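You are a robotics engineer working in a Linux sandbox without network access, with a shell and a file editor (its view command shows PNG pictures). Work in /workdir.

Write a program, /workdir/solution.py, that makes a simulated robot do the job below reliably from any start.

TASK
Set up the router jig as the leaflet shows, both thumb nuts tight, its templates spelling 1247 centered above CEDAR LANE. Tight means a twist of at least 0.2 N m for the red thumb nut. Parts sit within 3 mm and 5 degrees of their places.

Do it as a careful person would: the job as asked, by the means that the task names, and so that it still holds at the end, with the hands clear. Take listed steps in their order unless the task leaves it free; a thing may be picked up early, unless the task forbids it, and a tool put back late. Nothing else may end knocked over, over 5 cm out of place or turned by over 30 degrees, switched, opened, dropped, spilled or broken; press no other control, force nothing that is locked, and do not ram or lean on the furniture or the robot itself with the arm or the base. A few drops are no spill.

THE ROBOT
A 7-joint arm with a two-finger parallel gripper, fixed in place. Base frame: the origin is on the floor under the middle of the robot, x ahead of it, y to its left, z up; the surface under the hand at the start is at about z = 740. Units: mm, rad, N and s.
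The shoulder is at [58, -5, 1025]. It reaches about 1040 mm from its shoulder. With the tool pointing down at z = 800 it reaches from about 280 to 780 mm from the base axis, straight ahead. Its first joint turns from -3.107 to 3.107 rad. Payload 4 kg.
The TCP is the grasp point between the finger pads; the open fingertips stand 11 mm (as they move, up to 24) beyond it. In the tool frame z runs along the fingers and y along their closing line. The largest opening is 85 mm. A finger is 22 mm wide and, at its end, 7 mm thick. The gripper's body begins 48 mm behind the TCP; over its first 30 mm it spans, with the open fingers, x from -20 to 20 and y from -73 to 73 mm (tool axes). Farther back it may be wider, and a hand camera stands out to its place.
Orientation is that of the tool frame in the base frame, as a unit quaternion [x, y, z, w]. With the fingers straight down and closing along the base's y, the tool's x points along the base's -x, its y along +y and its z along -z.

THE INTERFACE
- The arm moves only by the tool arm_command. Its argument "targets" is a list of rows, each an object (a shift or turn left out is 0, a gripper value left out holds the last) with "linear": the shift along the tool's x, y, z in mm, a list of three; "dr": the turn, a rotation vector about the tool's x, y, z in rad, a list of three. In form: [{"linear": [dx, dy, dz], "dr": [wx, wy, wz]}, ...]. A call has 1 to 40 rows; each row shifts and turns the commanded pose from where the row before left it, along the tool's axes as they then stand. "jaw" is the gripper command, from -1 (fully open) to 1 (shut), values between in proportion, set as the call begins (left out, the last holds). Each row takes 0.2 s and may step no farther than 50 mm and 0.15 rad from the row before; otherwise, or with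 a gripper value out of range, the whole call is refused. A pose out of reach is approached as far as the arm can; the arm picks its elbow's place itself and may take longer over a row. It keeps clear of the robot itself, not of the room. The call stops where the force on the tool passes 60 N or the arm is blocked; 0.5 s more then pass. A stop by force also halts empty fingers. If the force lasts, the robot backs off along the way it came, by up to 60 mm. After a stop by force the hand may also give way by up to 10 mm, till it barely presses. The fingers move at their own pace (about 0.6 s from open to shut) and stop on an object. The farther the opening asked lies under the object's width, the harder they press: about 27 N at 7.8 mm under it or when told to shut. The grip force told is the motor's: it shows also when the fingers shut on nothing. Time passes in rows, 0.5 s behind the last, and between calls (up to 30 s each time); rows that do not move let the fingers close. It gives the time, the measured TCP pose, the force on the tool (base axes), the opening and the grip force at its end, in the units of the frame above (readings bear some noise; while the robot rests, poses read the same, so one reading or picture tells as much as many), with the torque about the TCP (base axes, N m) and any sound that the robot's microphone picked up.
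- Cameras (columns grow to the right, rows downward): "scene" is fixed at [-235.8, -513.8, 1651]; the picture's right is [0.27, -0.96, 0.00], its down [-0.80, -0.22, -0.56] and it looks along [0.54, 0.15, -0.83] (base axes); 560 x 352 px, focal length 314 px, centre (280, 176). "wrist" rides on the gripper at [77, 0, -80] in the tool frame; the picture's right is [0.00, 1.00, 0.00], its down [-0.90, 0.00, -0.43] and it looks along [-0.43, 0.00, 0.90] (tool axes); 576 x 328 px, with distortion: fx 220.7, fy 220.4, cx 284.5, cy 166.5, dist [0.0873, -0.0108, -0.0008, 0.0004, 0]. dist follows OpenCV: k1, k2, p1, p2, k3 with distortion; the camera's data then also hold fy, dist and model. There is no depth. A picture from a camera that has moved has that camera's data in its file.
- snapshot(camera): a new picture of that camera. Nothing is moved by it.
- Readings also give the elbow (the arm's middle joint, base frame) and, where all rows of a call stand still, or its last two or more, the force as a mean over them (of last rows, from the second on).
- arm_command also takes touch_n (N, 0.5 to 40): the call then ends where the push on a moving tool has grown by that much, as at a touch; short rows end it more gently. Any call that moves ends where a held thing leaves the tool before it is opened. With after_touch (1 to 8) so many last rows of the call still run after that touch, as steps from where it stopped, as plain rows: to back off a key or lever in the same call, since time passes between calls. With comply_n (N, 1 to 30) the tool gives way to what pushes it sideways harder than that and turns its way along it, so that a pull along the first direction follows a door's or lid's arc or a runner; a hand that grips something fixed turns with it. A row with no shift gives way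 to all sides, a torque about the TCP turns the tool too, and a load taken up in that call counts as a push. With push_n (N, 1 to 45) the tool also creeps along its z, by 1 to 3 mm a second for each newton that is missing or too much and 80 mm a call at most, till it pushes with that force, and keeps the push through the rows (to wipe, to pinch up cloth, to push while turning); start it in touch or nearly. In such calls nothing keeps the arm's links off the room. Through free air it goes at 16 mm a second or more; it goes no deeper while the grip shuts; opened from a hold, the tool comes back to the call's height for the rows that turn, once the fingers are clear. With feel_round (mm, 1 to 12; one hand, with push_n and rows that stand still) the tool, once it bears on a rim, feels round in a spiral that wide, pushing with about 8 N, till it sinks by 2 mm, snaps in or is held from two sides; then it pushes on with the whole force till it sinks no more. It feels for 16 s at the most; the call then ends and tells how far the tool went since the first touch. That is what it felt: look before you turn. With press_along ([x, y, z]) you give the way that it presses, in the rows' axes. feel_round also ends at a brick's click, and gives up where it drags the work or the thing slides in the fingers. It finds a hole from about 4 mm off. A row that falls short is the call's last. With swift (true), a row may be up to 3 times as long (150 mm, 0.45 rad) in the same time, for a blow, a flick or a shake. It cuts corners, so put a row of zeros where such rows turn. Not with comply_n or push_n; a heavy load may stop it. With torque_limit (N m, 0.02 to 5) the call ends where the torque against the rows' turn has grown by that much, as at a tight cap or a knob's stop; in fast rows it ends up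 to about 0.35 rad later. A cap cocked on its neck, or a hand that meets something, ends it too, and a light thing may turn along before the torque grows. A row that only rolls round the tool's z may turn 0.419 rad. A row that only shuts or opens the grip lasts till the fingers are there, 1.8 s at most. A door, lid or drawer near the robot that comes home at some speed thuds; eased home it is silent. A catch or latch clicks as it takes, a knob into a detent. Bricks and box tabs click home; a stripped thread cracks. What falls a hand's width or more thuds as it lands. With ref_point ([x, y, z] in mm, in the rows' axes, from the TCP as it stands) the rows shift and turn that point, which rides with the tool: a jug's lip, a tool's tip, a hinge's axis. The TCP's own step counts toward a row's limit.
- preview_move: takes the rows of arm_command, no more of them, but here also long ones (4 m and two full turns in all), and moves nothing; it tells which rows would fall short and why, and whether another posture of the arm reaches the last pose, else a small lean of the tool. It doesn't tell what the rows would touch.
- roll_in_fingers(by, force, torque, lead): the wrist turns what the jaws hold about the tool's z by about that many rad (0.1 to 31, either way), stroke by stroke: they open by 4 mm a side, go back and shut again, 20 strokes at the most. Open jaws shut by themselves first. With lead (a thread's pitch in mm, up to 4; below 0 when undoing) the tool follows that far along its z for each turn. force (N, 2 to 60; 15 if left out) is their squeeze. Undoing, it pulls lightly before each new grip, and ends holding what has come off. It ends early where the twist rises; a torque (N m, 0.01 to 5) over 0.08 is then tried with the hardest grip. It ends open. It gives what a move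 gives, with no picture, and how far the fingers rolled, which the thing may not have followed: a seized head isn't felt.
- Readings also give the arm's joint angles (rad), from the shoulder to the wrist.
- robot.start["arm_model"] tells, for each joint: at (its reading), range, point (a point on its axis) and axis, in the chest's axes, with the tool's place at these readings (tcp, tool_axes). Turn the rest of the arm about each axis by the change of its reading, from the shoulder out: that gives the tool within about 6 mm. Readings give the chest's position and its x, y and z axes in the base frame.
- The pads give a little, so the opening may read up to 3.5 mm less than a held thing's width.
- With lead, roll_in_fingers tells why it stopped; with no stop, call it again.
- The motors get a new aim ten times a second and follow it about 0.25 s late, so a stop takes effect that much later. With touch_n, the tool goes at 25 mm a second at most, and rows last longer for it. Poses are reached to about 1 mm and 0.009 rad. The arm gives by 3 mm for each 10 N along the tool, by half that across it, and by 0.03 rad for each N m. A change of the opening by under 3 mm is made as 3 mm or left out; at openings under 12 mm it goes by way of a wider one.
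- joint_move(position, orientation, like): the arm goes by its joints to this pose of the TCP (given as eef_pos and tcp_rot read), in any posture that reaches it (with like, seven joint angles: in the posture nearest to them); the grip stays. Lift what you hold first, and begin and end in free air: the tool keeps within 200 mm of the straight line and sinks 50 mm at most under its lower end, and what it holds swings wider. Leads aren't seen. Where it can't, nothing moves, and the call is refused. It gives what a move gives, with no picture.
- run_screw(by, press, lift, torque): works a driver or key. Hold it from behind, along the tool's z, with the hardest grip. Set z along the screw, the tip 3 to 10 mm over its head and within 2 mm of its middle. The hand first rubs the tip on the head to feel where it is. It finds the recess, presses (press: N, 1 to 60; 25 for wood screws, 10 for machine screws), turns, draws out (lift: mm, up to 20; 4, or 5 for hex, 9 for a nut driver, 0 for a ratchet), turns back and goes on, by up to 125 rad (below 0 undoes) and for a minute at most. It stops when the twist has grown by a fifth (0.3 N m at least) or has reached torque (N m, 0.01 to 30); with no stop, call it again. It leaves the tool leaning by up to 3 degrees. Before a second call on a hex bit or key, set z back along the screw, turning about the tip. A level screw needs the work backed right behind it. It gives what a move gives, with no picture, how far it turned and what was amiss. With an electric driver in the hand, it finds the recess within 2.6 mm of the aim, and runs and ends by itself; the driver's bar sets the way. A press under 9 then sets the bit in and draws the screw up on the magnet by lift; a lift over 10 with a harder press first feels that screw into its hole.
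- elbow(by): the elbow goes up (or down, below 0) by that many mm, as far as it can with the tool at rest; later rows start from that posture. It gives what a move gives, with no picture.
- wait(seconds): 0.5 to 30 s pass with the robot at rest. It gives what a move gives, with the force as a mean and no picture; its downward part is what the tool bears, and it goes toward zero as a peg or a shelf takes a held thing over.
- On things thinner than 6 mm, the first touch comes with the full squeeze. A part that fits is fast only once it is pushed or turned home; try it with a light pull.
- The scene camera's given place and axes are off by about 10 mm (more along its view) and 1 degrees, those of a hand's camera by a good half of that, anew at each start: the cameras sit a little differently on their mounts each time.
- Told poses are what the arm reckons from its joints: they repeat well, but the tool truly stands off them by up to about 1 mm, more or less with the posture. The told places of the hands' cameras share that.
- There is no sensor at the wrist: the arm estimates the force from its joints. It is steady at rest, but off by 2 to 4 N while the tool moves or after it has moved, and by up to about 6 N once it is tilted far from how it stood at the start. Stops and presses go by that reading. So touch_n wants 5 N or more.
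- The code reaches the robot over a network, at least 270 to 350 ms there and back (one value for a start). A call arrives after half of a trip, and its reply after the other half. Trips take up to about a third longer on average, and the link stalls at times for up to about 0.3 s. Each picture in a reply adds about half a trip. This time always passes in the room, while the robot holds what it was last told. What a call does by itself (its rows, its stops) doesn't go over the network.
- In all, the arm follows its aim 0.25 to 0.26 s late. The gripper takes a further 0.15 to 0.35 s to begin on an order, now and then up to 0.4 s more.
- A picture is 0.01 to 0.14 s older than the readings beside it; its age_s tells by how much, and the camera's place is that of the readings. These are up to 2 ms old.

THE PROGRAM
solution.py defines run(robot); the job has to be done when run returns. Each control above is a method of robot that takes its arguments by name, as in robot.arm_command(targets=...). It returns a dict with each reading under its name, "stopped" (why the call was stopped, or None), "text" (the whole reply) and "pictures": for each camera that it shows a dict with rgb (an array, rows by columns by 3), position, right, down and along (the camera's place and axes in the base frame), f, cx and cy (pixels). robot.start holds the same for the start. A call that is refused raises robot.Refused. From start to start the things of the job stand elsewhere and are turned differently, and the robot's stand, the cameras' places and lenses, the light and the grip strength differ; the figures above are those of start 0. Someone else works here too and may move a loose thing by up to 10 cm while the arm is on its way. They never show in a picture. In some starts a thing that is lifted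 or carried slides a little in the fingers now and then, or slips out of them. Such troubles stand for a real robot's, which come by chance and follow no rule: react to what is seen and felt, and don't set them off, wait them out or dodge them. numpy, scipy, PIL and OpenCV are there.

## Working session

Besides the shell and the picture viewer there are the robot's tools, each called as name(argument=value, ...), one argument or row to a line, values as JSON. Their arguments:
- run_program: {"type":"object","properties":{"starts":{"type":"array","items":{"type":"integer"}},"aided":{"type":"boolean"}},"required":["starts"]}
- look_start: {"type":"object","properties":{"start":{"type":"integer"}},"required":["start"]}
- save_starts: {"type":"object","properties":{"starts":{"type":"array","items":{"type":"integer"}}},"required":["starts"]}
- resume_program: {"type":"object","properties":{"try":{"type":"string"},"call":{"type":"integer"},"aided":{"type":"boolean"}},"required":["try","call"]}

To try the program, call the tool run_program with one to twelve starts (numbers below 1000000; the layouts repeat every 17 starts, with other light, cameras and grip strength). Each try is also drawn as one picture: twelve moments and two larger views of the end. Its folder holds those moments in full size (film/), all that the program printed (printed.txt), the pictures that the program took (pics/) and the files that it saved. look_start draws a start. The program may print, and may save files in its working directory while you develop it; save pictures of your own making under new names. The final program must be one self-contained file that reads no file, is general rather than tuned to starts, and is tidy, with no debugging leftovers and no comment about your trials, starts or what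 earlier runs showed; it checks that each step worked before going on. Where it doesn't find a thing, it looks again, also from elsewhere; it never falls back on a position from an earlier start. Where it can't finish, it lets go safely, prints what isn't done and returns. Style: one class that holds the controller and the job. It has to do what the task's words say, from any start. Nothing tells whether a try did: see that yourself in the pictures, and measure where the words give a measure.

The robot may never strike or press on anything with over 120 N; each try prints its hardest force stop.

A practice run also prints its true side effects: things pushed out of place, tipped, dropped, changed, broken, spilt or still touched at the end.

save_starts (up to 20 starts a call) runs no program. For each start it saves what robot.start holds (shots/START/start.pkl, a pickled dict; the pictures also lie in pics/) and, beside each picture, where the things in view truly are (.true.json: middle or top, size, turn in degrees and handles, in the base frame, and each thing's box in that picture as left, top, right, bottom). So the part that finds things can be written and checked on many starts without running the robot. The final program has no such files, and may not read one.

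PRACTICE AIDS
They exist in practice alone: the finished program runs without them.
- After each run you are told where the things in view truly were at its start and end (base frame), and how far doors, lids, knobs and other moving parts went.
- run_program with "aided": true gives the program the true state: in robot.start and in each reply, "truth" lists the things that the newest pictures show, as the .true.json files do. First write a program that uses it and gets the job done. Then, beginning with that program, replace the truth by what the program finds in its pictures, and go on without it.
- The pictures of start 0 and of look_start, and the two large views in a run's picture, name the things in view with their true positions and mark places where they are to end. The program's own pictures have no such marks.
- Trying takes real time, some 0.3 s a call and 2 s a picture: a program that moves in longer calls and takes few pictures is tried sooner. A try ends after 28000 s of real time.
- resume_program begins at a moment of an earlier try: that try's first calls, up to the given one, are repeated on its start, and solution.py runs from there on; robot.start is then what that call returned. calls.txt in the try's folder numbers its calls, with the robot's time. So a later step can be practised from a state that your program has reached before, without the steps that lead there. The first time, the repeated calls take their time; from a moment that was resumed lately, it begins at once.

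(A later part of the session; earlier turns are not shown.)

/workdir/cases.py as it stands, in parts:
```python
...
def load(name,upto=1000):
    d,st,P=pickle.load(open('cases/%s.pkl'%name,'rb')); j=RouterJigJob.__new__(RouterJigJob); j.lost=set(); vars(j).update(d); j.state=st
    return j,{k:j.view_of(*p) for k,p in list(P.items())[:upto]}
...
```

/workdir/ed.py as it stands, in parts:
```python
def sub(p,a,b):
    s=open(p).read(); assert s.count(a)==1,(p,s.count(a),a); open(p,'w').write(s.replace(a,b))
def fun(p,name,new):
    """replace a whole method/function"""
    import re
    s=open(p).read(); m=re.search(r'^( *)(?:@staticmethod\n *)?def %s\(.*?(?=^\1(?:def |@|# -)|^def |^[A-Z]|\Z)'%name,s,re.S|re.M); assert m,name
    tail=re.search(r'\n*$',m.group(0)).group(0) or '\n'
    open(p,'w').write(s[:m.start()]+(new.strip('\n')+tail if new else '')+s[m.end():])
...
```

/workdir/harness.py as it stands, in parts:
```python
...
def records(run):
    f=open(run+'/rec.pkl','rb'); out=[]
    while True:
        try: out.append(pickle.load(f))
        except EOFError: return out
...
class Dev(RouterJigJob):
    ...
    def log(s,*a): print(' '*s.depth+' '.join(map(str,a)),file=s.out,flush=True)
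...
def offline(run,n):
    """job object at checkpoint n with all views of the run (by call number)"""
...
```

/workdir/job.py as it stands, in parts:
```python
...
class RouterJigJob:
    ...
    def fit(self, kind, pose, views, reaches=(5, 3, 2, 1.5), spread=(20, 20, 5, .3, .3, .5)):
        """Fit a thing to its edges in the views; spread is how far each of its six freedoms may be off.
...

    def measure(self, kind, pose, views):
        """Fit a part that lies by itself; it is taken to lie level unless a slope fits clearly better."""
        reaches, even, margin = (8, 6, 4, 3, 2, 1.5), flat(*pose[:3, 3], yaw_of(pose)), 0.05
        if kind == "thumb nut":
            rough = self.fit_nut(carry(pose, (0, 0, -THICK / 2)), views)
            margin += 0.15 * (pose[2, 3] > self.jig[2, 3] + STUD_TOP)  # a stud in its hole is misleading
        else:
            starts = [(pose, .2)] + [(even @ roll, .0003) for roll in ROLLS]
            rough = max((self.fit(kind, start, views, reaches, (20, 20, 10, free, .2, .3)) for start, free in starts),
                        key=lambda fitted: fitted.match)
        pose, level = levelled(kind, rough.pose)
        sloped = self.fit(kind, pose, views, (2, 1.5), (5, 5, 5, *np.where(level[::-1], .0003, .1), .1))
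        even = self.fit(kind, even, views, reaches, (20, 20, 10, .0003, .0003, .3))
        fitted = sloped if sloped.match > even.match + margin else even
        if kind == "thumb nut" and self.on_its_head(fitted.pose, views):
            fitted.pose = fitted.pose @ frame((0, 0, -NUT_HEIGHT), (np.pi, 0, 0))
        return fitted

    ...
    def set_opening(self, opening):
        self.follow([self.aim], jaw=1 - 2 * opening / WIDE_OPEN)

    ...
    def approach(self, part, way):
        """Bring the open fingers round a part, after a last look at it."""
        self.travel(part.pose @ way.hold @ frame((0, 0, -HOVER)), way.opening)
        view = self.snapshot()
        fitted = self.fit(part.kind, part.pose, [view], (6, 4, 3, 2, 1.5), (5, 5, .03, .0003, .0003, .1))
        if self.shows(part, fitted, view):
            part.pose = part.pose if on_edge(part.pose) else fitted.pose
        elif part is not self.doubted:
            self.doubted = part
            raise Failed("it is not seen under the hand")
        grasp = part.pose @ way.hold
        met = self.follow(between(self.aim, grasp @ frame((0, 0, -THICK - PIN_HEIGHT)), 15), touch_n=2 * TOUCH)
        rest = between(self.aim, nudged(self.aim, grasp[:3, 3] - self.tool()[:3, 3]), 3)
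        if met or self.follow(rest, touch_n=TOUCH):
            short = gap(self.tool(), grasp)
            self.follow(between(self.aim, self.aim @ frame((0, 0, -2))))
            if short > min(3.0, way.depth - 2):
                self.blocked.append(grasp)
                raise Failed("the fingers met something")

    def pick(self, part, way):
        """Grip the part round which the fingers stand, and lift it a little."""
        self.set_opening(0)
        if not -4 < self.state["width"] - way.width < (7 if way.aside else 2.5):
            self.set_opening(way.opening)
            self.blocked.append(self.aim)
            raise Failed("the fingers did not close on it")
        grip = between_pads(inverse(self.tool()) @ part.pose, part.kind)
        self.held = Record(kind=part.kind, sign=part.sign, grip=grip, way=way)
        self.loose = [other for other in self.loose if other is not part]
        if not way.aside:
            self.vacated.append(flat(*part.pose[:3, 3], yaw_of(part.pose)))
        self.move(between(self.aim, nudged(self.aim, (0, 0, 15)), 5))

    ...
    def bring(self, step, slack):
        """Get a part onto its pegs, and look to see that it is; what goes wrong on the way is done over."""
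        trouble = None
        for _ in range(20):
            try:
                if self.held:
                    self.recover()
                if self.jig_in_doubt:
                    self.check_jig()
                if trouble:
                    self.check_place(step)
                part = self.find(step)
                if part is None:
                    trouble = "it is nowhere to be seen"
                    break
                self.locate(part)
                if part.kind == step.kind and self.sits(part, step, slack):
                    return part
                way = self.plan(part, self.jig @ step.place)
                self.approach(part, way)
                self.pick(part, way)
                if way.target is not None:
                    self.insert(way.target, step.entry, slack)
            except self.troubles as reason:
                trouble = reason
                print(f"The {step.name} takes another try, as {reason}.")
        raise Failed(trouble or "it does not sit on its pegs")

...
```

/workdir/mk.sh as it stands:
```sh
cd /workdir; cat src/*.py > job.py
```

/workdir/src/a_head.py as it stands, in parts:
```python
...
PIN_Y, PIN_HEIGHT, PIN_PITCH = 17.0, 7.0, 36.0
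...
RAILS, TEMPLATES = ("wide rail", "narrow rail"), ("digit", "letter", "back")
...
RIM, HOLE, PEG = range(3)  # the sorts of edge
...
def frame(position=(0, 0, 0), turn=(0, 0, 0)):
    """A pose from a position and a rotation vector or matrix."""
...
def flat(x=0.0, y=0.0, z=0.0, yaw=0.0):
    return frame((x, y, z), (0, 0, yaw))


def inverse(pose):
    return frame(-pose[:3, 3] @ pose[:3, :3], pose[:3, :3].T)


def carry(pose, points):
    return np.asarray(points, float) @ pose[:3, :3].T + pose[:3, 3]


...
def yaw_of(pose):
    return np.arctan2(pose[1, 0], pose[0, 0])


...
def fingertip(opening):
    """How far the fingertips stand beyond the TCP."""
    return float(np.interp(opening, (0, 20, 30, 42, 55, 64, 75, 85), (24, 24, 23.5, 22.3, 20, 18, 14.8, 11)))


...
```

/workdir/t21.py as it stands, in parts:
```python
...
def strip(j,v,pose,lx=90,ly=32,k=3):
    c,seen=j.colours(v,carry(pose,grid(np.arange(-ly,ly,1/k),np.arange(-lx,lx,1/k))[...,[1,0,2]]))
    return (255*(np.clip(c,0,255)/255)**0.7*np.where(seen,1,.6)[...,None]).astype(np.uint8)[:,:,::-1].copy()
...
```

View /workdir/v/a.png

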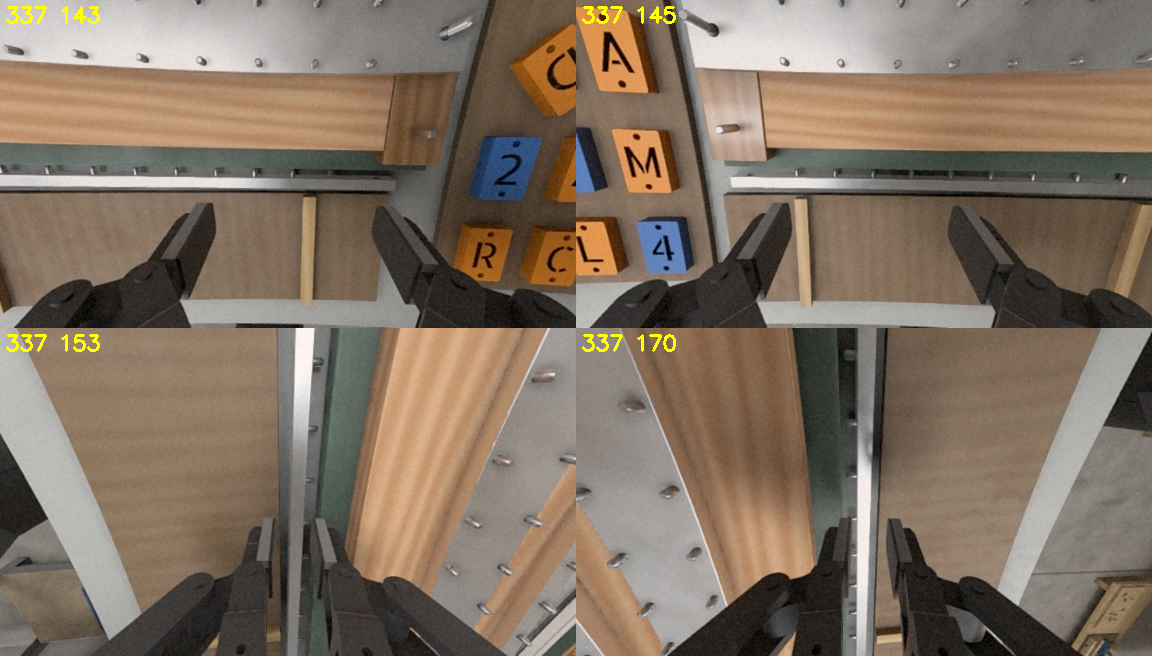

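```bash
cd /workdir; cat > t64.py <<'E'
from harness import *
import re,sys
for run in sys.argv[1:]:
    R=records('runs/'+run); L=open('runs/%s/log.txt'%run).read().split('\n')
    ck=[int(l.split()[1]) for l in L if 'CHECKPOINT' in l][-2]
    jig=pickle.load(open('runs/%s/ck_%d.pkl'%(run,ck),'rb'))['jig']
    print(run)
    loc=None
    for i,l in enumerate(L):
        if '< locate' in l: loc=l.split('locate')[1].strip()
        if 'FAILED in approach : the fingers met' in l or 'FAILED in pick' in l:
            k=i
            while 'touch_n' not in L[k]: k-=1
            n=int(re.search(r'#(\d+)',L[k]).group(1)); r=R[n][2]
            T=inverse(jig)@frame(r['eef_pos'],Rotation.from_quat(r['tcp_rot']).as_matrix()); w=r['width']; t=fingertip(w)
            P=carry(T,[(0,y,t) for y in (-w/2-7,-w/2,w/2,w/2+7)]); P=P[np.argsort(P[:,1])]
            a=re.findall(r'-?[\d.]+',loc)
            print(n,'rail y%s z%s r%s'%(a[1],a[2],a[-1]),'| x%.0f'%P[0,0],' '.join('(%.1f,%.1f)'%tuple(p[1:]) for p in P),'lean %.0f'%np.degrees(np.arcsin(T[0,2])),l.split(':')[-1][:18])
E
python3 t64.py 046_start337 046_start384 046_start392 046_start334
```

```text
046_start337
155 rail y-106.60 z-31.21 r-96.21 | x-11 (-131.3,-27.5) (-124.3,-26.8) (-104.0,-24.9) (-97.0,-24.3) lean 0  the fingers met s
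172 rail y-106.55 z-30.99 r-96.68 | x-11 (-131.1,-20.0) (-124.1,-20.8) (-103.8,-23.1) (-96.9,-23.9) lean 0  the fingers met s
189 rail y-106.72 z-31.38 r-97.13 | x-10 (-129.5,-31.2) (-123.3,-28.0) (-105.9,-19.1) (-99.6,-15.9) lean 0  the fingers met s
206 rail y-106.55 z-31.00 r-96.35 | x-11 (-125.4,-14.6) (-118.4,-15.4) (-98.9,-17.5) (-92.0,-18.3) lean 0  the fingers met s
223 rail y-106.54 z-31.35 r-96.35 | x-13 (-132.2,-25.5) (-125.2,-24.9) (-105.2,-23.2) (-98.2,-22.6) lean 17  the fingers met s
240 rail y-106.68 z-31.12 r-96.99 | x-8 (-131.8,-25.2) (-124.8,-24.6) (-104.5,-23.1) (-97.5,-22.5) lean -17  the fingers met s
257 rail y-106.63 z-31.18 r-96.70 | x-14 (-131.5,-28.3) (-125.3,-25.1) (-107.9,-16.0) (-101.7,-12.7) lean 17  the fingers met s
273 rail y-106.53 z-31.25 r-96.34 | x-11 (-97.1,17.1) (-91.7,12.7) (-75.5,-0.3) (-70.1,-4.7) lean 0  the fingers met s
290 rail y-106.56 z-31.22 r-96.89 | x-11 (-130.0,-19.6) (-123.0,-20.5) (-103.6,-22.8) (-96.6,-23.7) lean -0  the fingers met s
307 rail y-106.69 z-31.30 r-97.34 | x-7 (-131.3,-28.5) (-125.1,-25.3) (-107.6,-16.4) (-101.4,-13.3) lean -17  the fingers met s
326 rail y-106.12 z-30.50 r-92.03 | x-11 (-129.2,-31.0) (-122.7,-28.5) (-103.6,-21.3) (-97.1,-18.8) lean 0  the fingers met s
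046_start384
149 rail y-174.35 z-4.75 r-0.00 | x-16 (-207.3,-11.6) (-200.3,-11.6) (-149.3,-11.8) (-142.3,-11.9) lean -0  the fingers did n
340 rail y-111.22 z-30.64 r-86.88 | x-6 (-125.3,-16.2) (-118.3,-16.6) (-97.9,-17.7) (-90.9,-18.1) lean -0  the fingers met s
357 rail y-111.33 z-30.79 r-85.35 | x-6 (-126.6,-22.1) (-119.7,-21.2) (-100.2,-18.9) (-93.3,-18.0) lean 0  the fingers met s
376 rail y-111.09 z-31.17 r-88.34 | x-2 (-125.0,-14.1) (-118.0,-14.2) (-97.6,-14.8) (-90.6,-15.0) lean -17  the fingers met s
393 rail y-111.41 z-31.36 r-86.63 | x-3 (-129.5,-28.4) (-123.5,-24.8) (-106.4,-14.5) (-100.4,-10.9) lean -16  the fingers met s
410 rail y-110.91 z-30.12 r-86.91 | x-12 (-124.4,-13.4) (-117.4,-13.8) (-97.0,-14.9) (-90.1,-15.2) lean 17  the fingers met s
429 rail y-110.57 z-30.96 r-89.83 | x-12 (-126.9,-28.7) (-121.1,-24.8) (-104.2,-13.3) (-98.4,-9.4) lean 18  the fingers met s
447 rail y-110.98 z-31.45 r-86.87 | x-5 (-92.2,13.8) (-86.5,9.7) (-70.1,-2.5) (-64.5,-6.6) lean -1  the fingers met s
464 rail y-111.05 z-30.47 r-85.71 | x-1 (-121.7,-12.8) (-114.7,-13.3) (-95.2,-14.7) (-88.2,-15.2) lean -17  the fingers met s
481 rail y-111.28 z-30.26 r-83.85 | x-6 (-125.2,-31.2) (-119.0,-27.9) (-101.0,-18.3) (-94.8,-15.0) lean 1  the fingers met s
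497 rail y-111.40 z-30.90 r-83.31 | x-6 (-102.2,11.8) (-96.0,8.4) (-78.2,-1.4) (-72.1,-4.8) lean -1  the fingers met s
516 rail y-110.66 z-30.24 r-90.26 | x-5 (-121.9,-29.4) (-115.5,-26.7) (-96.7,-18.7) (-90.3,-15.9) lean 1  the fingers met s
561 rail y-111.19 z-31.48 r-87.11 | x-6 (-121.1,-16.6) (-114.1,-16.9) (-94.5,-17.9) (-87.5,-18.2) lean -0  the fingers met s
579 rail y-110.74 z-29.94 r-89.74 | x-7 (-96.7,14.5) (-91.0,10.6) (-74.4,-0.7) (-68.7,-4.6) lean -1  the fingers met s
046_start392
277 rail y-108.81 z-29.73 r26.77 | x31 (-110.0,-10.3) (-109.9,-11.3) (-109.2,-18.0) (-109.0,-18.9) lean 6  the fingers met s
312 rail y-103.64 z-26.62 r-0.03 | x-37 (-111.8,-20.8) (-111.8,-20.8) (-111.7,-20.8) (-111.6,-20.8) lean 0  the fingers met s
336 rail y-105.41 z-27.24 r-0.00 | x23 (-108.3,-20.7) (-108.3,-20.7) (-108.1,-20.6) (-108.1,-20.6) lean -0  the fingers met s
359 rail y-107.73 z-22.27 r-0.00 | x-10 (-124.1,-17.6) (-117.1,-17.6) (-99.1,-17.6) (-92.1,-17.6) lean 0  the fingers met s
379 rail y-105.59 z-18.77 r-38.60 | x-13 (-120.0,-26.5) (-114.5,-22.1) (-100.7,-11.2) (-95.2,-6.9) lean 29  the fingers did n
397 rail y-105.67 z-24.20 r-18.55 | x22 (-114.1,-20.7) (-114.1,-20.7) (-114.0,-20.8) (-114.0,-20.9) lean 0  the fingers did n
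418 rail y-106.02 z-23.84 r-26.82 | x-7 (-126.7,-27.0) (-120.5,-23.9) (-100.4,-13.8) (-94.2,-10.7) lean 21  the fingers met s
454 rail y-107.19 z-23.87 r-13.66 | x29 (-111.9,-19.0) (-111.8,-19.0) (-111.8,-19.0) (-111.7,-19.0) lean 0  the fingers did n
495 rail y-98.55 z-19.84 r39.73 | x32 (-89.2,-15.5) (-89.2,-15.5) (-89.1,-15.9) (-89.1,-15.9) lean 0  the fingers did n
510 rail y-97.72 z-23.49 r42.58 | x-27 (-85.0,-0.1) (-85.0,-0.1) (-84.9,-0.3) (-84.9,-0.3) lean -0  the fingers met s
525 rail y-97.94 z-22.04 r37.84 | x-6 (-94.9,17.7) (-88.8,14.3) (-72.0,5.1) (-65.9,1.7) lean 11  the fingers met s
541 rail y-97.77 z-23.24 r41.79 | x-32 (-76.6,5.6) (-76.6,5.6) (-76.4,5.5) (-76.4,5.5) lean 0  the fingers met s
573 rail y-106.44 z-31.39 r-0.06 | x-69 (-110.5,-21.0) (-110.5,-21.0) (-110.4,-21.0) (-110.3,-21.0) lean 0  the fingers met s
593 rail y-107.05 z-34.81 r-16.88 | x-2 (-114.6,-23.8) (-114.5,-23.9) (-114.5,-24.0) (-114.4,-24.0) lean 0  the fingers met s
613 rail y-106.28 z-31.51 r-82.78 | x-42 (-117.1,-10.9) (-110.1,-11.7) (-90.7,-14.1) (-83.7,-14.9) lean 17  the fingers met s
046_start334
77 rail y-107.40 z-15.67 r43.00 | x22 (-104.0,0.5) (-104.0,0.5) (-104.0,0.5) (-104.0,0.5) lean 0  the fingers did n
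96 rail y-108.64 z-15.86 r39.90 | x22 (-105.2,-1.0) (-105.1,-1.0) (-105.0,-1.3) (-105.0,-1.3) lean 0  the fingers did n
113 rail y-109.57 z-16.41 r38.85 | x22 (-134.0,-5.0) (-134.0,-5.0) (-134.0,-5.3) (-134.0,-5.4) lean 0  the fingers met s
131 rail y-109.54 z-16.44 r37.77 | x-11 (-107.5,6.8) (-100.8,4.6) (-81.3,-1.6) (-74.6,-3.7) lean 0  the fingers met s
148 rail y-109.58 z-16.70 r38.05 | x-15 (-139.6,-27.7) (-134.0,-23.4) (-97.0,5.7) (-91.4,10.0) lean 28  the fingers met s
167 rail y-109.19 z-12.65 r-15.39 | x21 (-92.8,-4.0) (-92.7,-4.0) (-92.2,-4.0) (-92.1,-4.0) lean -0  the fingers met s
187 rail y-111.91 z-13.11 r0.00 | x-11 (-144.8,-15.8) (-137.8,-15.5) (-86.8,-12.9) (-79.8,-12.6) lean -0  the fingers met s
207 rail y-112.08 z-13.20 r0.00 | x23 (-137.3,-3.8) (-137.2,-3.9) (-136.1,-4.0) (-136.0,-4.0) lean 0  the fingers met s
226 rail y-111.67 z-11.89 r0.00 | x-10 (-144.4,-16.5) (-137.4,-16.2) (-86.6,-13.7) (-79.6,-13.3) lean 12  the fingers did n
247 rail y-113.85 z-10.20 r-15.14 | x-43 (-97.9,-4.9) (-97.9,-4.9) (-97.8,-4.9) (-97.8,-4.9) lean 0  the fingers met s
270 rail y-117.85 z-18.35 r0.00 | x-42 (-132.1,-8.8) (-132.0,-8.8) (-132.0,-8.7) (-131.9,-8.6) lean 0  the fingers met s
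293 rail y-117.71 z-17.81 r26.98 | x22 (-138.6,-7.4) (-138.6,-7.4) (-138.5,-7.5) (-138.5,-7.6) lean 0  the fingers met s
312 rail y-117.82 z-18.57 r19.53 | x-12 (-146.5,-28.9) (-139.8,-26.9) (-90.5,-12.1) (-83.8,-10.1) lean 11  the fingers did n
358 rail y-119.08 z-23.23 r13.12 | x-42 (-137.9,-16.1) (-137.8,-16.1) (-137.3,-16.1) (-137.2,-16.0) lean 0  the held thing le
403 rail y-121.82 z-19.86 r-25.48 | x-41 (-106.3,-12.0) (-106.3,-12.0) (-106.0,-11.9) (-105.9,-11.9) lean 0  the fingers met s
423 rail y-122.16 z-18.91 r-27.83 | x-42 (-106.7,-12.0) (-106.6,-12.0) (-106.2,-12.1) (-106.1,-12.1) lean 0  the fingers met s
```

```bash
cd /workdir; grep -n -A12 "> locate" runs/046_start385/log.txt | sed -n 14,40p | cut -c1-150; ls runs | tr '\n' ' ' | sed 's/_start/_/g' | cut -c1-3000; nproc; free -g | head -2; df -h /workdir | tail -1
```

```text
--
115: > locate [<wide rail (445.56 122.26 799.13 y90.03 t28.11) score=0.60>]
116-    #66 238s arm_command[2]  -> [398.0, 230.6, 873.8] F[-0.2, -0.1, -0.8] T[0.02, -0.04, 0.0] w85.2 q3 0.06 q7 -0.85 
117-    #67 snap
118-    #68 241s joint_move  -> [397.6, 10.7, 873.6] F[0.7, 0.8, -0.9] T[-0.07, 0.16, -0.04] w85.2 q3 -0.03 q7 -0.06 
119-    #69 snap
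120-  > measure 
121-  < measure  <(444.03 122.31 794.90 y90.03 t18.72) score=0.61 shares=[0.64 0.16 0.5 ]> 
122-  > note 
123-  < note   na(0,-133,-12,t0) na(-0,-235,-12,t0) cl(-338,97,-24,t20) cl(362,71,-22,t0) A(-441,35,-16,t0) 5(-355,-10,-20,t0) D(301,-3,-19,t0) 1(-355
124- < locate   (-44.12 -39.43 16.64 yaw -179.94 pitch -0.02 roll 18.72)
125- > plan [<wide rail (444.03 122.31 794.90 y90.03 t18.72) score=0.60>, (483.44 78.17 789.26 y-90.03 t0.01)]
126- < plan  <hold=(0.00 1.03 15.62 y0.00 t177.14) opening=51 depth=5.40 cost=4.84 target=(483.44 78.17 789.26 y89.97 t0.01)> 
127- > approach [<wide rail (444.03 122.31 794.90 y90.03 t18.72) score=0.60>, <hold=(0.00 1.03 15.62 y0.00 t177.14) opening=51 depth=5.40 cost=4.84 ta
--
163: > locate [<wide rail (482.78 79.41 804.27 y-89.34 t4.63)>]
164-    #89 293s arm_command[1]  -> [436.1, -32.5, 878.7] F[-1.8, 0.0, -1.3] T[-0.03, -0.39, -0.05] w85.2 q3 -0.04 q7 0.14 
165-    #90 snap
166-    #91 297s joint_move  -> [433.6, 187.3, 878.2] F[0.0, 0.3, -0.9] T[-0.07, -0.01, 0.0] w85.2 q3 0.02 q7 -0.66 
167-    #92 snap
168-  > measure 
169-  < measure  <(482.78 79.27 804.30 y-89.23 t4.92) score=0.76 shares=[0.81 0.16 0.6 ]> 
170-  > note 
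171-  < note   wi(34,-0,29,t5) na(0,-133,-12,t0) na(0,-235,-12,t0) cl(363,72,-23,t0) cl(-339,98,-26,t20) A(-442,35,-16,t0) 5(-355,-10,-20,t0) 7(422,-8
172- < locate   (-1.10 -0.66 26.04 yaw 0.80 pitch -4.92 roll 0.01)
173- > plan [<wide rail (482.78 79.27 804.30 y-89.23 t4.92)>, (483.44 78.17 789.26 y-90.03 t0.01)]
174- < plan  <hold=(0.00 0.00 13.62 y0.00 t180.00) opening=51 depth=8.50 cost=0.94 target=(483.44 78.17 789.26 y-90.03 t0.01)> 
002_1 003_1 004_1 005_1 006_1 007_1 008_1 010_1 011_1 011_6 012_1 013_6 014_1 014_6 015_1 016_6 017_1 017_16 017_2 017_6 018_6 019_17 019_20 019_21 019_22 019_24 019_25 019_26 019_27 019_28 019_29 019_30 019_31 020_100 020_102 020_105 020_111 020_115 021_0 022_102 022_103 022_104 022_105 022_106 022_108 022_112 022_117 022_118 022_128 023_202 023_203 023_204 023_205 023_207 023_210 023_213 023_214 024_340 024_342 024_344 024_345 024_347 024_348 024_351 024_352 024_353 024_354 025_359 025_361 025_362 025_364 025_368 025_369 025_370 025_371 026_400 026_401 026_402 026_403 026_404 026_405 026_406 026_407 026_408 026_409 027_371 028_371 029_375 029_376 029_377 029_378 029_379 029_380 029_381 029_382 030_300 030_301 030_302 030_303 030_304 030_305 030_306 030_307 030_308 030_309 030_310 030_311 031_300 031_301 031_302 031_303 031_304 031_305 031_306 031_307 031_308 031_309 031_310 031_311 032_300 032_301 032_303 032_305 032_306 032_307 032_308 032_310 032_311 032_312 033_410 033_411 033_412 033_413 033_414 033_415 033_416 033_417 033_418 033_419 033_420 033_421 034_422 034_423 034_424 034_425 034_426 034_427 034_428 034_429 034_430 034_431 034_432 034_433 035_434 035_435 035_436 035_437 035_438 035_439 035_440 035_441 035_442 035_443 035_444 035_445 036_437 037_437 038_313 038_314 038_315 038_316 038_317 038_318 038_319 038_320 038_321 038_322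 039_315 040_316 041_320 042_319 043_323 043_324 043_325 043_326 043_327 043_328 043_329 043_330 043_331 043_332 044_324 045_324 046_333 046_334 046_335 046_336 046_337 046_338 046_339 046_383 046_384 046_385 046_386 046_392 
2
               total        used        free      shared  buff/cache   available
Mem:               3           0           3           0           0           3
/dev/vda        252G   24G   58G  29% /
```

```bash
cd /workdir; cat ed.py; cp -r src src_v6; python3 - <<'E'
from ed import *
sub(V,'''        reaches, even, margin = (8, 6, 4, 3, 2, 1.5), flat(*pose[:3, 3], yaw_of(pose)), 0.05
        if kind == "thumb nut":''','''        if kind in RAILS:
            pose = pose @ flat(self.miscount(kind, pose, views))
        reaches, even, margin = (8, 6, 4, 3, 2, 1.5), flat(*pose[:3, 3], yaw_of(pose)), 0.05
        if kind == "thumb nut":''')
sub(V,'''    def measure(self, kind, pose, views):''','''    def miscount(self, kind, pose, views):
        """How far along itself a rail lies from the pose, if one of its pins has been taken for another."""
        spread = (20, 20, 10, .2, .2, .3)
        rough = self.fit(kind, pose, views, (8, 6, 4, 3, 2, 1.5), spread).pose
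        return max(PIN_PITCH * np.arange(-3, 4),
                   key=lambda shift: self.fit(kind, rough @ flat(shift), views, (3, 2, 1.5), spread).match)

    def measure(self, kind, pose, views):''')
E
sh mk.sh; cat > t65.py <<'E'
from harness import *
import re,sys,glob
def cases(run):
    L=open('runs/%s/log.txt'%run).read().split('\n'); ck=None
    for i,l in enumerate(L):
        if 'CHECKPOINT' in l: ck=int(l.split()[1])
        m=re.search(r'> locate \[<(wide rail|narrow rail) ',l)
        if m:
            k=i+1; sn=[]
            while '> measure' not in L[k] and k<i+14:
                if 'snap' in L[k]: sn.append(int(re.search(r'#(\d+)',L[k]).group(1)))
                k+=1
            k2=k
            while k2<len(L) and '< locate' not in L[k2] and 'FAILED' not in L[k2]: k2+=1
            if len(sn)==2 and '< locate' in L[k2]:
                yield m.group(1),sn,ck,[float(x) for x in re.findall(r'-?[\d.]+',L[k2].split('locate')[1])]
for run in sys.argv[1:]:
    C=list(cases(run))[:9]
    j,V=offline(run,C[0][2]); 
    for kind,sn,ck,a in C:
        jig=pickle.load(open('runs/%s/ck_%d.pkl'%(run,ck),'rb'))['jig']
        pose=jig@frame(a[:3],Rotation.from_euler('ZYX',a[3:],degrees=True).as_matrix()); vs=[V[n] for n in sn]
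        t=time.time(); sp=(20,20,10,.2,.2,.3)
        m=np.array([j.fit(kind,pose@flat(s*36),vs,(3,2,1.5),sp).match for s in range(-3,4)])
        print(run[9:],sn[0],kind[:2],'%4.0f %4.0f %4.0f r%4.0f'%(*a[:3],a[5]),m,'%d'%(m.argmax()-3),'%.2f'%(np.sort(m)[-1]-np.sort(m)[-2]),'%.1fs'%(time.time()-t))
E
python3 t65.py 046_start385 046_start337 046_start392 046_start334 046_start333 2>&1 | cut -c1-130
```

```text
def sub(p,a,b):
    s=open(p).read(); assert s.count(a)==1,(p,s.count(a),a); open(p,'w').write(s.replace(a,b))
def fun(p,name,new):
    """replace a whole method/function"""
    import re
    s=open(p).read(); m=re.search(r'^( *)(?:@staticmethod\n *)?def %s\(.*?(?=^\1(?:def |@|# -)|^def |^[A-Z]|\Z)'%name,s,re.S|re.M); assert m,name
    tail=re.search(r'\n*$',m.group(0)).group(0) or '\n'
    open(p,'w').write(s[:m.start()]+(new.strip('\n')+tail if new else '')+s[m.end():])
V='src/c_vision.py'; M='src/d_move.py'; J='src/e_job.py'; H='src/a_head.py'; I='src/b_init.py'
385 41 wi    0 -184  -12 r  -0 [0.62 0.62 0.62 0.67 0.57 0.55 0.54] 0 0.04 0.3s
385 67 wi  -44  -39   17 r  19 [0.44 0.46 0.5  0.46 0.45 0.4  0.4 ] -1 0.04 0.2s
385 90 wi   -1   -1   26 r   0 [0.5  0.54 0.57 0.58 0.67 0.59 0.57] 1 0.07 0.2s
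385 143 wi   -1 -183  -12 r  -0 [0.47 0.51 0.53 0.54 0.67 0.56 0.57] 1 0.10 0.2s
385 175 wi    1 -184  -12 r  -0 [0.49 0.52 0.54 0.57 0.68 0.59 0.58] 1 0.10 0.2s
385 210 wi    1 -184  -13 r  -0 [0.5  0.53 0.55 0.58 0.65 0.59 0.58] 1 0.06 0.2s
385 247 wi    0 -184  -12 r  -0 [0.47 0.51 0.52 0.55 0.67 0.56 0.55] 1 0.11 0.2s
385 288 wi    1 -183  -12 r  -0 [0.5  0.54 0.56 0.57 0.68 0.58 0.58] 1 0.10 0.2s
385 340 wi   -5 -186  -12 r  -0 [0.5  0.53 0.55 0.57 0.7  0.59 0.57] 1 0.11 0.2s
337 45 wi  -17 -185  -12 r   0 [0.57 0.58 0.6  0.64 0.6  0.56 0.56] 0 0.04 0.3s
337 71 wi   -5  -26   11 r  -0 [0.52 0.53 0.59 0.65 0.6  0.56 0.55] 0 0.06 0.3s
337 91 wi    0    0   11 r  -0 [0.5  0.51 0.53 0.62 0.55 0.56 0.53] 0 0.06 0.3s
337 95 na  -18 -134  -12 r  -0 [0.67 0.68 0.76 0.77 0.73 0.71 0.7 ] 0 0.01 0.2s
337 116 na   -0   60   11 r  -0 [0.68 0.71 0.74 0.73 0.74 0.69 0.68] -1 0.00 0.2s
337 120 na  -16 -236  -12 r   0 [0.64 0.65 0.71 0.78 0.69 0.67 0.66] 0 0.07 0.2s
337 147 na  -11 -107  -31 r -96 [0.59 0.61 0.62 0.64 0.61 0.6  0.58] 0 0.02 0.2s
337 164 na  -11 -107  -31 r -97 [0.57 0.57 0.59 0.63 0.6  0.58 0.57] 0 0.03 0.2s
337 181 na  -11 -107  -31 r -97 [0.57 0.58 0.61 0.65 0.62 0.6  0.58] 0 0.02 0.2s
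392 44 wi   -5 -174  -12 r  -0 [0.61 0.61 0.62 0.66 0.59 0.56 0.56] 0 0.05 0.3s
392 70 wi   -7  -34   11 r   0 [0.53 0.54 0.56 0.66 0.56 0.51 0.5 ] 0 0.10 0.3s
392 94 wi   -7  -34   11 r   0 [0.5  0.52 0.54 0.64 0.53 0.49 0.49] 0 0.10 0.2s
392 120 wi   -0   -1   11 r   0 [0.45 0.48 0.5  0.58 0.49 0.45 0.43] 0 0.08 0.2s
392 124 na   -5 -123  -12 r   0 [0.59 0.61 0.64 0.79 0.66 0.64 0.62] 0 0.12 0.2s
392 150 na   -4   29   11 r   0 [0.66 0.66 0.71 0.74 0.7  0.65 0.65] 0 0.03 0.2s
392 170 na   -5 -174  -12 r   0 [0.65 0.66 0.69 0.83 0.7  0.68 0.66] 0 0.13 0.2s
392 201 na   -1   60   11 r   0 [0.65 0.65 0.7  0.78 0.68 0.64 0.64] 0 0.08 0.2s
392 206 na   -4 -225  -12 r  -0 [0.62 0.64 0.67 0.8  0.67 0.62 0.61] 0 0.13 0.2s
334 45 wi   -0 -184  -11 r  -0 [0.56 0.57 0.58 0.67 0.61 0.61 0.6 ] 0 0.06 0.3s
334 69 wi  -11 -107  -16 r  43 [0.44 0.44 0.48 0.52 0.49 0.48 0.46] 0 0.03 0.3s
334 86 wi  -11 -109  -16 r  40 [0.41 0.44 0.48 0.54 0.5  0.48 0.46] 0 0.04 0.3s
334 105 wi  -11 -110  -16 r  39 [0.4  0.43 0.45 0.5  0.47 0.45 0.43] 0 0.04 0.3s
334 121 wi  -11 -110  -16 r  38 [0.44 0.45 0.47 0.54 0.49 0.47 0.44] 0 0.05 0.3s
334 140 wi  -11 -110  -17 r  38 [0.45 0.47 0.49 0.55 0.52 0.51 0.48] 0 0.03 0.3s
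334 157 wi   -9 -109  -13 r -15 [0.33 0.34 0.36 0.35 0.38 0.36 0.32] 1 0.02 0.3s
334 177 wi   -9 -112  -13 r   0 [0.36 0.37 0.37 0.36 0.37 0.35 0.36] 1 0.00 0.2s
334 197 wi   -9 -112  -13 r   0 [0.35 0.36 0.36 0.37 0.37 0.35 0.34] 1 0.01 0.2s
333 42 wi  -13 -181  -13 r   0 [0.52 0.54 0.57 0.63 0.56 0.52 0.52] 0 0.06 0.3s
333 67 wi    0    0   19 r   0 [0.51 0.54 0.55 0.61 0.54 0.5  0.49] 0 0.06 0.3s
```

```bash
cd /workdir; sed -i "s/m=np.array(\[j.fit(kind,pose@flat(s\*36),vs,(3,2,1.5),sp).match for s in range(-3,4)\])/F=[j.fit(kind,pose@flat(s*36),vs,(3,2,1.5),sp) for s in range(-3,4)]; m=np.array([f.shares[HOLE] for f in F])/" t65.py; python3 t65.py 046_start385 046_start337 046_start392 046_start334 046_start333 046_start335 046_start336 2>&1 | cut -c1-130
```

```text
385 41 wi    0 -184  -12 r  -0 [0.31 0.19 0.06 1.   0.34 0.19 0.5 ] 0 0.50 0.3s
385 67 wi  -44  -39   17 r  19 [0.12 0.22 0.25 0.12 0.47 0.16 0.31] 1 0.16 0.3s
385 90 wi   -1   -1   26 r   0 [0.09 0.31 0.22 0.12 1.   0.12 0.25] 1 0.69 0.3s
385 143 wi   -1 -183  -12 r  -0 [0.38 0.12 0.22 0.16 1.   0.31 0.31] 1 0.62 0.2s
385 175 wi    1 -184  -12 r  -0 [0.06 0.06 0.09 0.19 1.   0.22 0.31] 1 0.69 0.2s
385 210 wi    1 -184  -13 r  -0 [0.31 0.12 0.16 0.31 1.   0.28 0.06] 1 0.69 0.2s
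385 247 wi    0 -184  -12 r  -0 [0.25 0.   0.03 0.19 1.   0.25 0.19] 1 0.75 0.2s
385 288 wi    1 -183  -12 r  -0 [0.19 0.   0.19 0.12 1.   0.03 0.06] 1 0.81 0.2s
385 340 wi   -5 -186  -12 r  -0 [0.25 0.   0.06 0.03 1.   0.16 0.19] 1 0.75 0.2s
337 45 wi  -17 -185  -12 r   0 [0.19 0.34 0.41 1.   0.31 0.47 0.5 ] 0 0.50 0.3s
337 71 wi   -5  -26   11 r  -0 [0.25 0.38 0.34 0.94 0.53 0.25 0.38] 0 0.41 0.3s
337 91 wi    0    0   11 r  -0 [0.19 0.16 0.12 0.69 0.38 0.25 0.25] 0 0.31 0.3s
337 95 na  -18 -134  -12 r  -0 [0.19 0.38 0.53 1.   0.31 0.34 0.25] 0 0.47 0.2s
337 116 na   -0   60   11 r  -0 [0.25 0.41 0.38 0.81 0.41 0.34 0.38] 0 0.41 0.2s
337 120 na  -16 -236  -12 r   0 [0.44 0.34 0.47 1.   0.53 0.31 0.25] 0 0.47 0.2s
337 147 na  -11 -107  -31 r -96 [0. 0. 0. 0. 0. 0. 0.] -3 0.00 0.2s
337 164 na  -11 -107  -31 r -97 [0. 0. 0. 0. 0. 0. 0.] -3 0.00 0.2s
337 181 na  -11 -107  -31 r -97 [0. 0. 0. 0. 0. 0. 0.] -3 0.00 0.2s
392 44 wi   -5 -174  -12 r  -0 [0.31 0.   0.   1.   0.28 0.25 0.31] 0 0.69 0.2s
392 70 wi   -7  -34   11 r   0 [0.19 0.19 0.25 1.   0.03 0.22 0.19] 0 0.75 0.3s
392 94 wi   -7  -34   11 r   0 [0.25 0.31 0.34 1.   0.06 0.12 0.25] 0 0.66 0.3s
392 120 wi   -0   -1   11 r   0 [0.06 0.09 0.12 0.78 0.09 0.12 0.31] 0 0.47 0.3s
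392 124 na   -5 -123  -12 r   0 [0.25 0.16 0.31 1.   0.06 0.19 0.12] 0 0.69 0.2s
392 150 na   -4   29   11 r   0 [0.12 0.25 0.16 1.   0.16 0.06 0.31] 0 0.69 0.2s
392 170 na   -5 -174  -12 r   0 [0.25 0.28 0.47 1.   0.31 0.16 0.25] 0 0.53 0.2s
392 201 na   -1   60   11 r   0 [0.19 0.19 0.25 0.78 0.22 0.22 0.31] 0 0.47 0.2s
392 206 na   -4 -225  -12 r  -0 [0.5  0.16 0.22 1.   0.31 0.22 0.44] 0 0.50 0.2s
334 45 wi   -0 -184  -11 r  -0 [0.19 0.22 0.19 1.   0.16 0.38 0.19] 0 0.62 0.3s
334 69 wi  -11 -107  -16 r  43 [0.   0.12 0.06 1.   0.12 0.19 0.31] 0 0.69 0.3s
334 86 wi  -11 -109  -16 r  40 [0.   0.25 0.12 1.   0.12 0.38 0.44] 0 0.56 0.3s
334 105 wi  -11 -110  -16 r  39 [0.   0.19 0.12 1.   0.   0.12 0.38] 0 0.62 0.3s
334 121 wi  -11 -110  -16 r  38 [0.   0.12 0.12 1.   0.   0.44 0.12] 0 0.56 0.3s
334 140 wi  -11 -110  -17 r  38 [0.   0.25 0.19 1.   0.12 0.5  0.19] 0 0.50 0.3s
334 157 wi   -9 -109  -13 r -15 [0.31 0.19 0.12 0.53 0.25 0.34 0.29] 0 0.19 0.3s
334 177 wi   -9 -112  -13 r   0 [0.29 0.34 0.28 0.31 0.19 0.44 0.31] 2 0.09 0.2s
334 197 wi   -9 -112  -13 r   0 [0.32 0.19 0.12 0.34 0.16 0.31 0.19] 0 0.02 0.2s
333 42 wi  -13 -181  -13 r   0 [0.   0.28 0.28 1.   0.03 0.16 0.06] 0 0.72 0.3s
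333 67 wi    0    0   19 r   0 [0.25 0.38 0.41 0.75 0.09 0.25 0.25] 0 0.34 0.3s
335 44 wi   14 -174  -12 r   0 [0.44 0.28 0.31 1.   0.28 0.31 0.5 ] 0 0.50 0.2s
335 68 wi   13 -103   -4 r -48 [0.19 0.25 0.25 0.   0.   0.   0.  ] -2 0.00 0.3s
335 106 wi   14 -192  -12 r  -0 [0.38 0.22 0.22 0.97 0.25 0.47 0.25] 0 0.50 0.3s
335 130 wi    2  -33   23 r -17 [0.25 0.22 0.31 0.28 0.22 0.34 0.19] 2 0.03 0.3s
335 142 wi    1  -34   11 r   0 [0.19 0.25 0.19 1.   0.28 0.25 0.44] 0 0.56 0.3s
335 162 wi    0    1   11 r   0 [0.31 0.34 0.47 0.69 0.34 0.25 0.19] 0 0.22 0.3s
335 167 na   14 -144  -12 r  -0 [0.25 0.34 0.31 1.   0.16 0.34 0.38] 0 0.62 0.2s
335 193 na    7   37    9 r -88 [0. 0. 0. 0. 0. 0. 0.] -3 0.00 0.2s
335 209 na    7   37    9 r -88 [0. 0. 0. 0. 0. 0. 0.] -3 0.00 0.2s
336 45 wi   11 -178  -12 r   0 [0.13 0.38 0.31 1.   0.31 0.16 0.27] 0 0.62 0.3s
336 68 wi    0   -0   11 r   0 [0.12 0.31 0.28 0.81 0.25 0.25 0.31] 0 0.50 0.3s
336 72 na    9 -127  -12 r  -0 [0.29 0.09 0.28 1.   0.28 0.25 0.29] 0 0.71 0.2s
336 96 na    4  -42    8 r -88 [0. 0. 0. 0. 0. 0. 0.] -3 0.00 0.3s
336 119 na   12 -184  -12 r  -0 [0.44 0.28 0.25 1.   0.16 0.34 0.25] 0 0.56 0.2s
336 148 na   -1   60   11 r  -0 [0.25 0.25 0.22 0.81 0.41 0.28 0.38] 0 0.41 0.2s
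336 153 na   12 -229  -12 r   0 [0.13 0.19 0.34 1.   0.31 0.25 0.18] 0 0.66 0.2s
336 181 na   12 -221  -13 r   0 [0.21 0.22 0.38 1.   0.25 0.12 0.11] 0 0.62 0.2s
336 205 na    0  -60   11 r   0 [0.38 0.31 0.31 0.66 0.16 0.22 0.19] 0 0.28 0.2s
```

```bash
cd /workdir; python3 - <<'E'
from ed import *
fun(V,'miscount','''
    def miscount(self, kind, pose, views):
        """How far along itself a rail lies from the pose, if its holes show that one pin was taken for another."""
        rough = self.fit(kind, pose, views, (8, 6, 4, 3, 2, 1.5))
        for shift in PIN_PITCH * np.array([-1, 1, -2, 2]) if rough.shares[HOLE] < 0.6 else ():
            if self.fit(kind, rough.pose @ flat(shift), views).shares[HOLE] > 0.75:
                return shift
        return 0.0
''')
sub(J,'''            if short > min(3.0, way.depth - 2):
                self.blocked.append(grasp)
                raise''','''            if short > min(6.0 if way.aside else 3.0, way.depth - 2):
                raise''')
sub(J,'''            self.set_opening(way.opening)
            self.blocked.append(self.aim)
''','''            self.set_opening(way.opening)
''')
sub(J,'''                self.approach(part, way)
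                self.pick(part, way)
                if way''','''                self.blocked.append(part.pose @ way.hold)  # till it has worked
                self.approach(part, way)
                self.pick(part, way)
                self.blocked.pop()
                if way''')
E
sh mk.sh; cat > t66.py <<'E'
from t65 import *
E
sed -i 's/^for run in sys.argv\[1:\]:/for run in sys.argv[1:] if __name__=="__main__" else []:/' t65.py
cat >> t66.py <<'E'
for run in sys.argv[1:]:
    C=list(cases(run))[:9]
    j,V=offline(run,C[0][2]); out=[]
    for kind,sn,ck,a in C:
        jig=pickle.load(open('runs/%s/ck_%d.pkl'%(run,ck),'rb'))['jig']
        pose=jig@frame(a[:3],Rotation.from_euler('ZYX',a[3:],degrees=True).as_matrix()); vs=[V[n] for n in sn]
        out.append('%s%d/%d/%d'%(kind[0],j.miscount(kind,pose,vs),j.miscount(kind,pose@flat(39,2),vs),j.miscount(kind,pose@flat(-70,-3),vs)))
    print(run[9:],*out)
E
python3 t66.py 046_start385 046_start337 046_start392 046_start333 046_start335 046_start336 035_start434 035_start435 035_start436 035_start438 035_start439 035_start440 035_start441 035_start442 2>&1 | cut -c1-170
```

```text
385 w0/-36/72 w-36/-72/0 w36/0/0 w36/0/0 w36/0/0 w36/0/0 w36/0/0 w36/0/0 w36/0/0
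337 w0/-36/72 w0/-36/72 w0/0/0 n0/0/72 n0/0/72 n0/0/72 n0/0/0 n0/0/0 n0/0/0
392 w0/-36/72 w0/-36/72 w0/-36/72 w0/-36/72 n0/-36/72 n0/0/72 n0/0/72 n0/-36/72 n0/0/72
333 w0/-36/72 w0/0/0
335 w0/-36/72 w0/0/0 w0/-36/72 w0/-36/72 w0/-36/72 w0/0/0 n0/-36/72 n0/0/0 n0/0/0
336 w0/-36/72 w0/-36/72 n0/0/72 n0/0/0 n0/-36/72 n0/0/72 n0/-36/72 n0/-36/72 n0/0/0
434 w0/0/0 w0/-36/72 n0/0/72 n0/0/0 n0/0/0 n0/-36/72 n0/0/0
435 w0/0/-72 w0/0/0 n0/0/0 n0/-36/72 n0/0/72 n0/0/72
436 w0/0/0 w0/0/0 n0/0/72 n0/0/0 n0/0/0 n0/-36/72
438 w0/0/0 w0/0/72 n0/0/0 n0/0/-72 n0/0/72 n0/0/72
439 w0/0/0 w0/-36/72 n0/0/72 n0/0/72 n0/0/0 n0/0/0
440 w0/0/0 w0/-36/72 n0/0/72 n0/0/0 n0/0/72 n0/0/0
441 w0/-72/-72 w0/0/0 n0/0/72 n0/0/0 n0/0/72 n0/0/72
442 w0/0/0 w0/-36/72 n0/-36/72 n0/0/0 n0/0/72 n0/0/0
```

```bash
cd /workdir; cat > t67.py <<'E'
from t65 import *
for run in sys.argv[1:]:
    C=list(cases(run))[:5]
    j,V=offline(run,C[0][2]); out=[]
    for kind,sn,ck,a in C:
        jig=pickle.load(open('runs/%s/ck_%d.pkl'%(run,ck),'rb'))['jig']
        pose=jig@frame(a[:3],Rotation.from_euler('ZYX',a[3:],degrees=True).as_matrix()); vs=[V[n] for n in sn]
        for off in (flat(0),flat(39,2),):
            r=j.fit(kind,pose@off,vs,(8,6,4,3,2,1.5)); o=inverse(pose)@r.pose
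            F=[j.fit(kind,r.pose@flat(36*c),vs) for c in (-1,1,-2,2)]
            print(run[9:],kind[0],sn[0],o[:3,3].round(1),'%.2f %.2f'%(r.shares[HOLE],r.score),np.array([f.shares[HOLE] for f in F]),(inverse(pose)@F[0].pose)[:3,3].round(1))
E
python3 t67.py 035_start434 035_start435 035_start441 | cut -c1-150
```

```text
434 w 40 [ 1.1 -1.8 -2.8] 0.00 0.23 [0.31 0.   0.73 0.38] [-34.8  -1.6  -4.1]
434 w 40 [39.7  3.3  4.1] 0.00 0.21 [0.   0.31 0.5  0.41] [3.7 2.9 2. ]
434 w 68 [-0.  0.  0.] 0.78 0.95 [0.25 0.22 0.34 0.09] [-36.1   0.1   0.2]
434 w 68 [36.   0.1  0.2] 0.19 0.82 [0.78 0.19 0.28 0.19] [-0.  0.  0.]
434 n 72 [ 0.1 -0.  -0. ] 0.97 0.90 [0.31 0.25 0.28 0.41] [-35.9  -0.1   0.6]
434 n 72 [36.5  0.1 -1.6] 0.41 0.61 [0.25 0.64 0.41 0.19] [ 0.2  0.2 -1.6]
434 n 96 [-1. -3.  2.] 0.00 0.07 [0.   0.53 0.62 0.44] [-37.   -3.5   0.8]
434 n 96 [38.8 -1.8  2.6] 0.59 0.18 [0.   0.37 0.   0.56] [ 4.6 -0.9  0.1]
434 n 101 [ 0.3 -0.7  1.8] 0.50 0.20 [0.46 0.5  0.59 0.62] [-36.   -0.5   2.4]
434 n 101 [39.   0.7 -1.4] 0.59 0.15 [0.   0.69 0.38 0.5 ] [ 2.3 -0.1 -1.4]
435 w 42 [-0.3 -1.  -1.2] 0.00 0.46 [0. 0. 0. 0.] [-36.6  -2.4  -0.6]
435 w 42 [ 37.8  -0.5 -10.5] 0.00 0.43 [0. 0. 0. 0.] [  2.   -2.5 -12.1]
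435 w 75 [-0.1 -0.1 -0.1] 0.75 0.97 [0.38 0.22 0.25 0.34] [-36.1  -0.1   0.4]
435 w 75 [36.1 -0.1  0.4] 0.22 0.82 [0.75 0.22 0.31 0.12] [-0.1 -0.1 -0.1]
435 n 79 [4.  2.  5.6] 0.00 0.16 [0.   0.   0.   0.31] [-31.8   3.4   8.8]
435 n 79 [37.9 -5.3 -4.3] 0.00 0.16 [0.  0.5 0.  0.5] [-2.7 -6.6 -7.9]
435 n 115 [0. 0. 0.] 0.94 0.91 [0.44 0.28 0.12 0.06] [-36.    0.    0.1]
435 n 115 [36.  -0.   0.3] 0.28 0.84 [0.91 0.06 0.44 0.06] [ 0.  0. -0.]
435 n 119 [-0.1  0.1 -0.1] 1.00 0.89 [0.12 0.47 0.22 0.34] [-36.    0.1   0.4]
435 n 119 [36.2 -0.3 -0.8] 0.28 0.43 [0.28 0.38 0.19 0.12] [-0.1 -0.2 -1.1]
441 w 46 [-0.8 -1.8 -4.1] 0.00 0.20 [0.62 0.   0.   0.  ] [-35.8  -0.2  -6. ]
441 w 46 [36.3  0.5 -4.7] 0.00 0.19 [0.   0.   0.78 0.  ] [ 0.1 -0.4 -7.5]
441 w 65 [ 0.1 -0.1  0.1] 0.75 0.94 [0.28 0.09 0.19 0.34] [-36.   -0.1  -0.2]
441 w 65 [36.1 -0.1 -0.4] 0.09 0.81 [0.75 0.31 0.28 0.38] [ 0.1 -0.1  0. ]
441 n 69 [-0.2  0.1  0.1] 1.00 1.00 [0.25 0.44 0.09 0.28] [-36.2   0.2  -0.4]
441 n 69 [36.2  0.2 -0.5] 0.69 0.87 [1.   0.44 0.25 0.42] [-0.2  0.1  0.2]
441 n 99 [ 1.9 -0.2  2.8] 0.88 0.11 [0.69 0.56 0.31 0.47] [-32.2  -2.1   4.6]
441 n 99 [37.4  3.6 -4. ] 0.53 0.15 [0.75 0.44 0.62 0.47] [ 0.2  2.9 -1.5]
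441 n 103 [ 0.3 -0.   0. ] 1.00 0.84 [0.06 0.56 0.09 0.25] [-36.1  -0.   -1. ]
441 n 103 [36.3  0.5 -0. ] 0.53 0.45 [0.62 0.34 0.06 0.06] [ 0.4  0.1 -2.7]
```

```bash
cd /workdir; grep -A12 "> locate" runs/035_start434/log.txt | head -14 | cut -c1-170; grep -c "" runs/035_start434/log.txt; grep "< locate" runs/035_start434/log.txt | head -5
```

```text
 > locate [<wide rail (176.54 -305.52 766.72 y-133.64 t0.00)>]
    #39 134s joint_move  -> [126.5, -420.7, 842.0] F[0.6, -1.9, 2.2] T[0.17, -0.01, -0.08] w85.3 q3 0.08 q7 -2.60 
    #40 snap
    #41 137s joint_move  -> [286.7, -200.0, 841.3] F[0.5, -1.0, 1.3] T[0.17, 0.1, -0.01] w85.3 q3 0.01 q7 -2.10 
    #42 snap
  > measure 
  < measure  <(176.62 -305.15 766.38 y-133.69 t0.00) score=0.97 shares=[0.98 1.   0.54]> 
  > note 
  < note   na(19,-243,-12,t0) na(17,-141,-12,t0) wi(18,-192,-12,t0) R(300,-203,-19,t0) cl(-355,64,-21,t0) cl(314,101,-23,t5) A(349,-28,-20,t0) 7(416,-93,-18,t0) C(355,-17
 < locate   (-128.03 -172.11 -6.75 yaw -155.61 pitch -0.00 roll -0.00)
 > plan [<wide rail (176.62 -305.15 766.38 y-133.69 t0.00)>, (325.52 -428.22 789.66 y-135.00 t0.00)]
 < plan  <hold=(0.00 0.00 13.62 y0.00 t180.00) opening=51 depth=8.50 cost=0.51 target=(325.52 -428.22 789.66 y-135.00 t0.00)> 
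 > approach [<wide rail (176.62 -305.15 766.38 y-133.69 t0.00)>, <hold=(0.00 0.00 13.62 y0.00 t180.00) opening=51 depth=8.50 cost=0.51 target=(325.52 -428.22 789.66 y-135
--
1656
 < locate   (-128.03 -172.11 -6.75 yaw -155.61 pitch -0.00 roll -0.00)
 < locate   (0.35 0.04 10.86 yaw 0.07 pitch 0.00 roll -0.00)
 < locate   (17.28 -141.30 -11.98 yaw -178.65 pitch 0.01 roll 0.00)
 < locate   (-219.13 38.54 2.28 yaw 154.41 pitch -0.00 roll 0.00)
 < locate   (174.33 -260.89 -21.49 yaw -158.83 pitch -0.00 roll -0.00)
```

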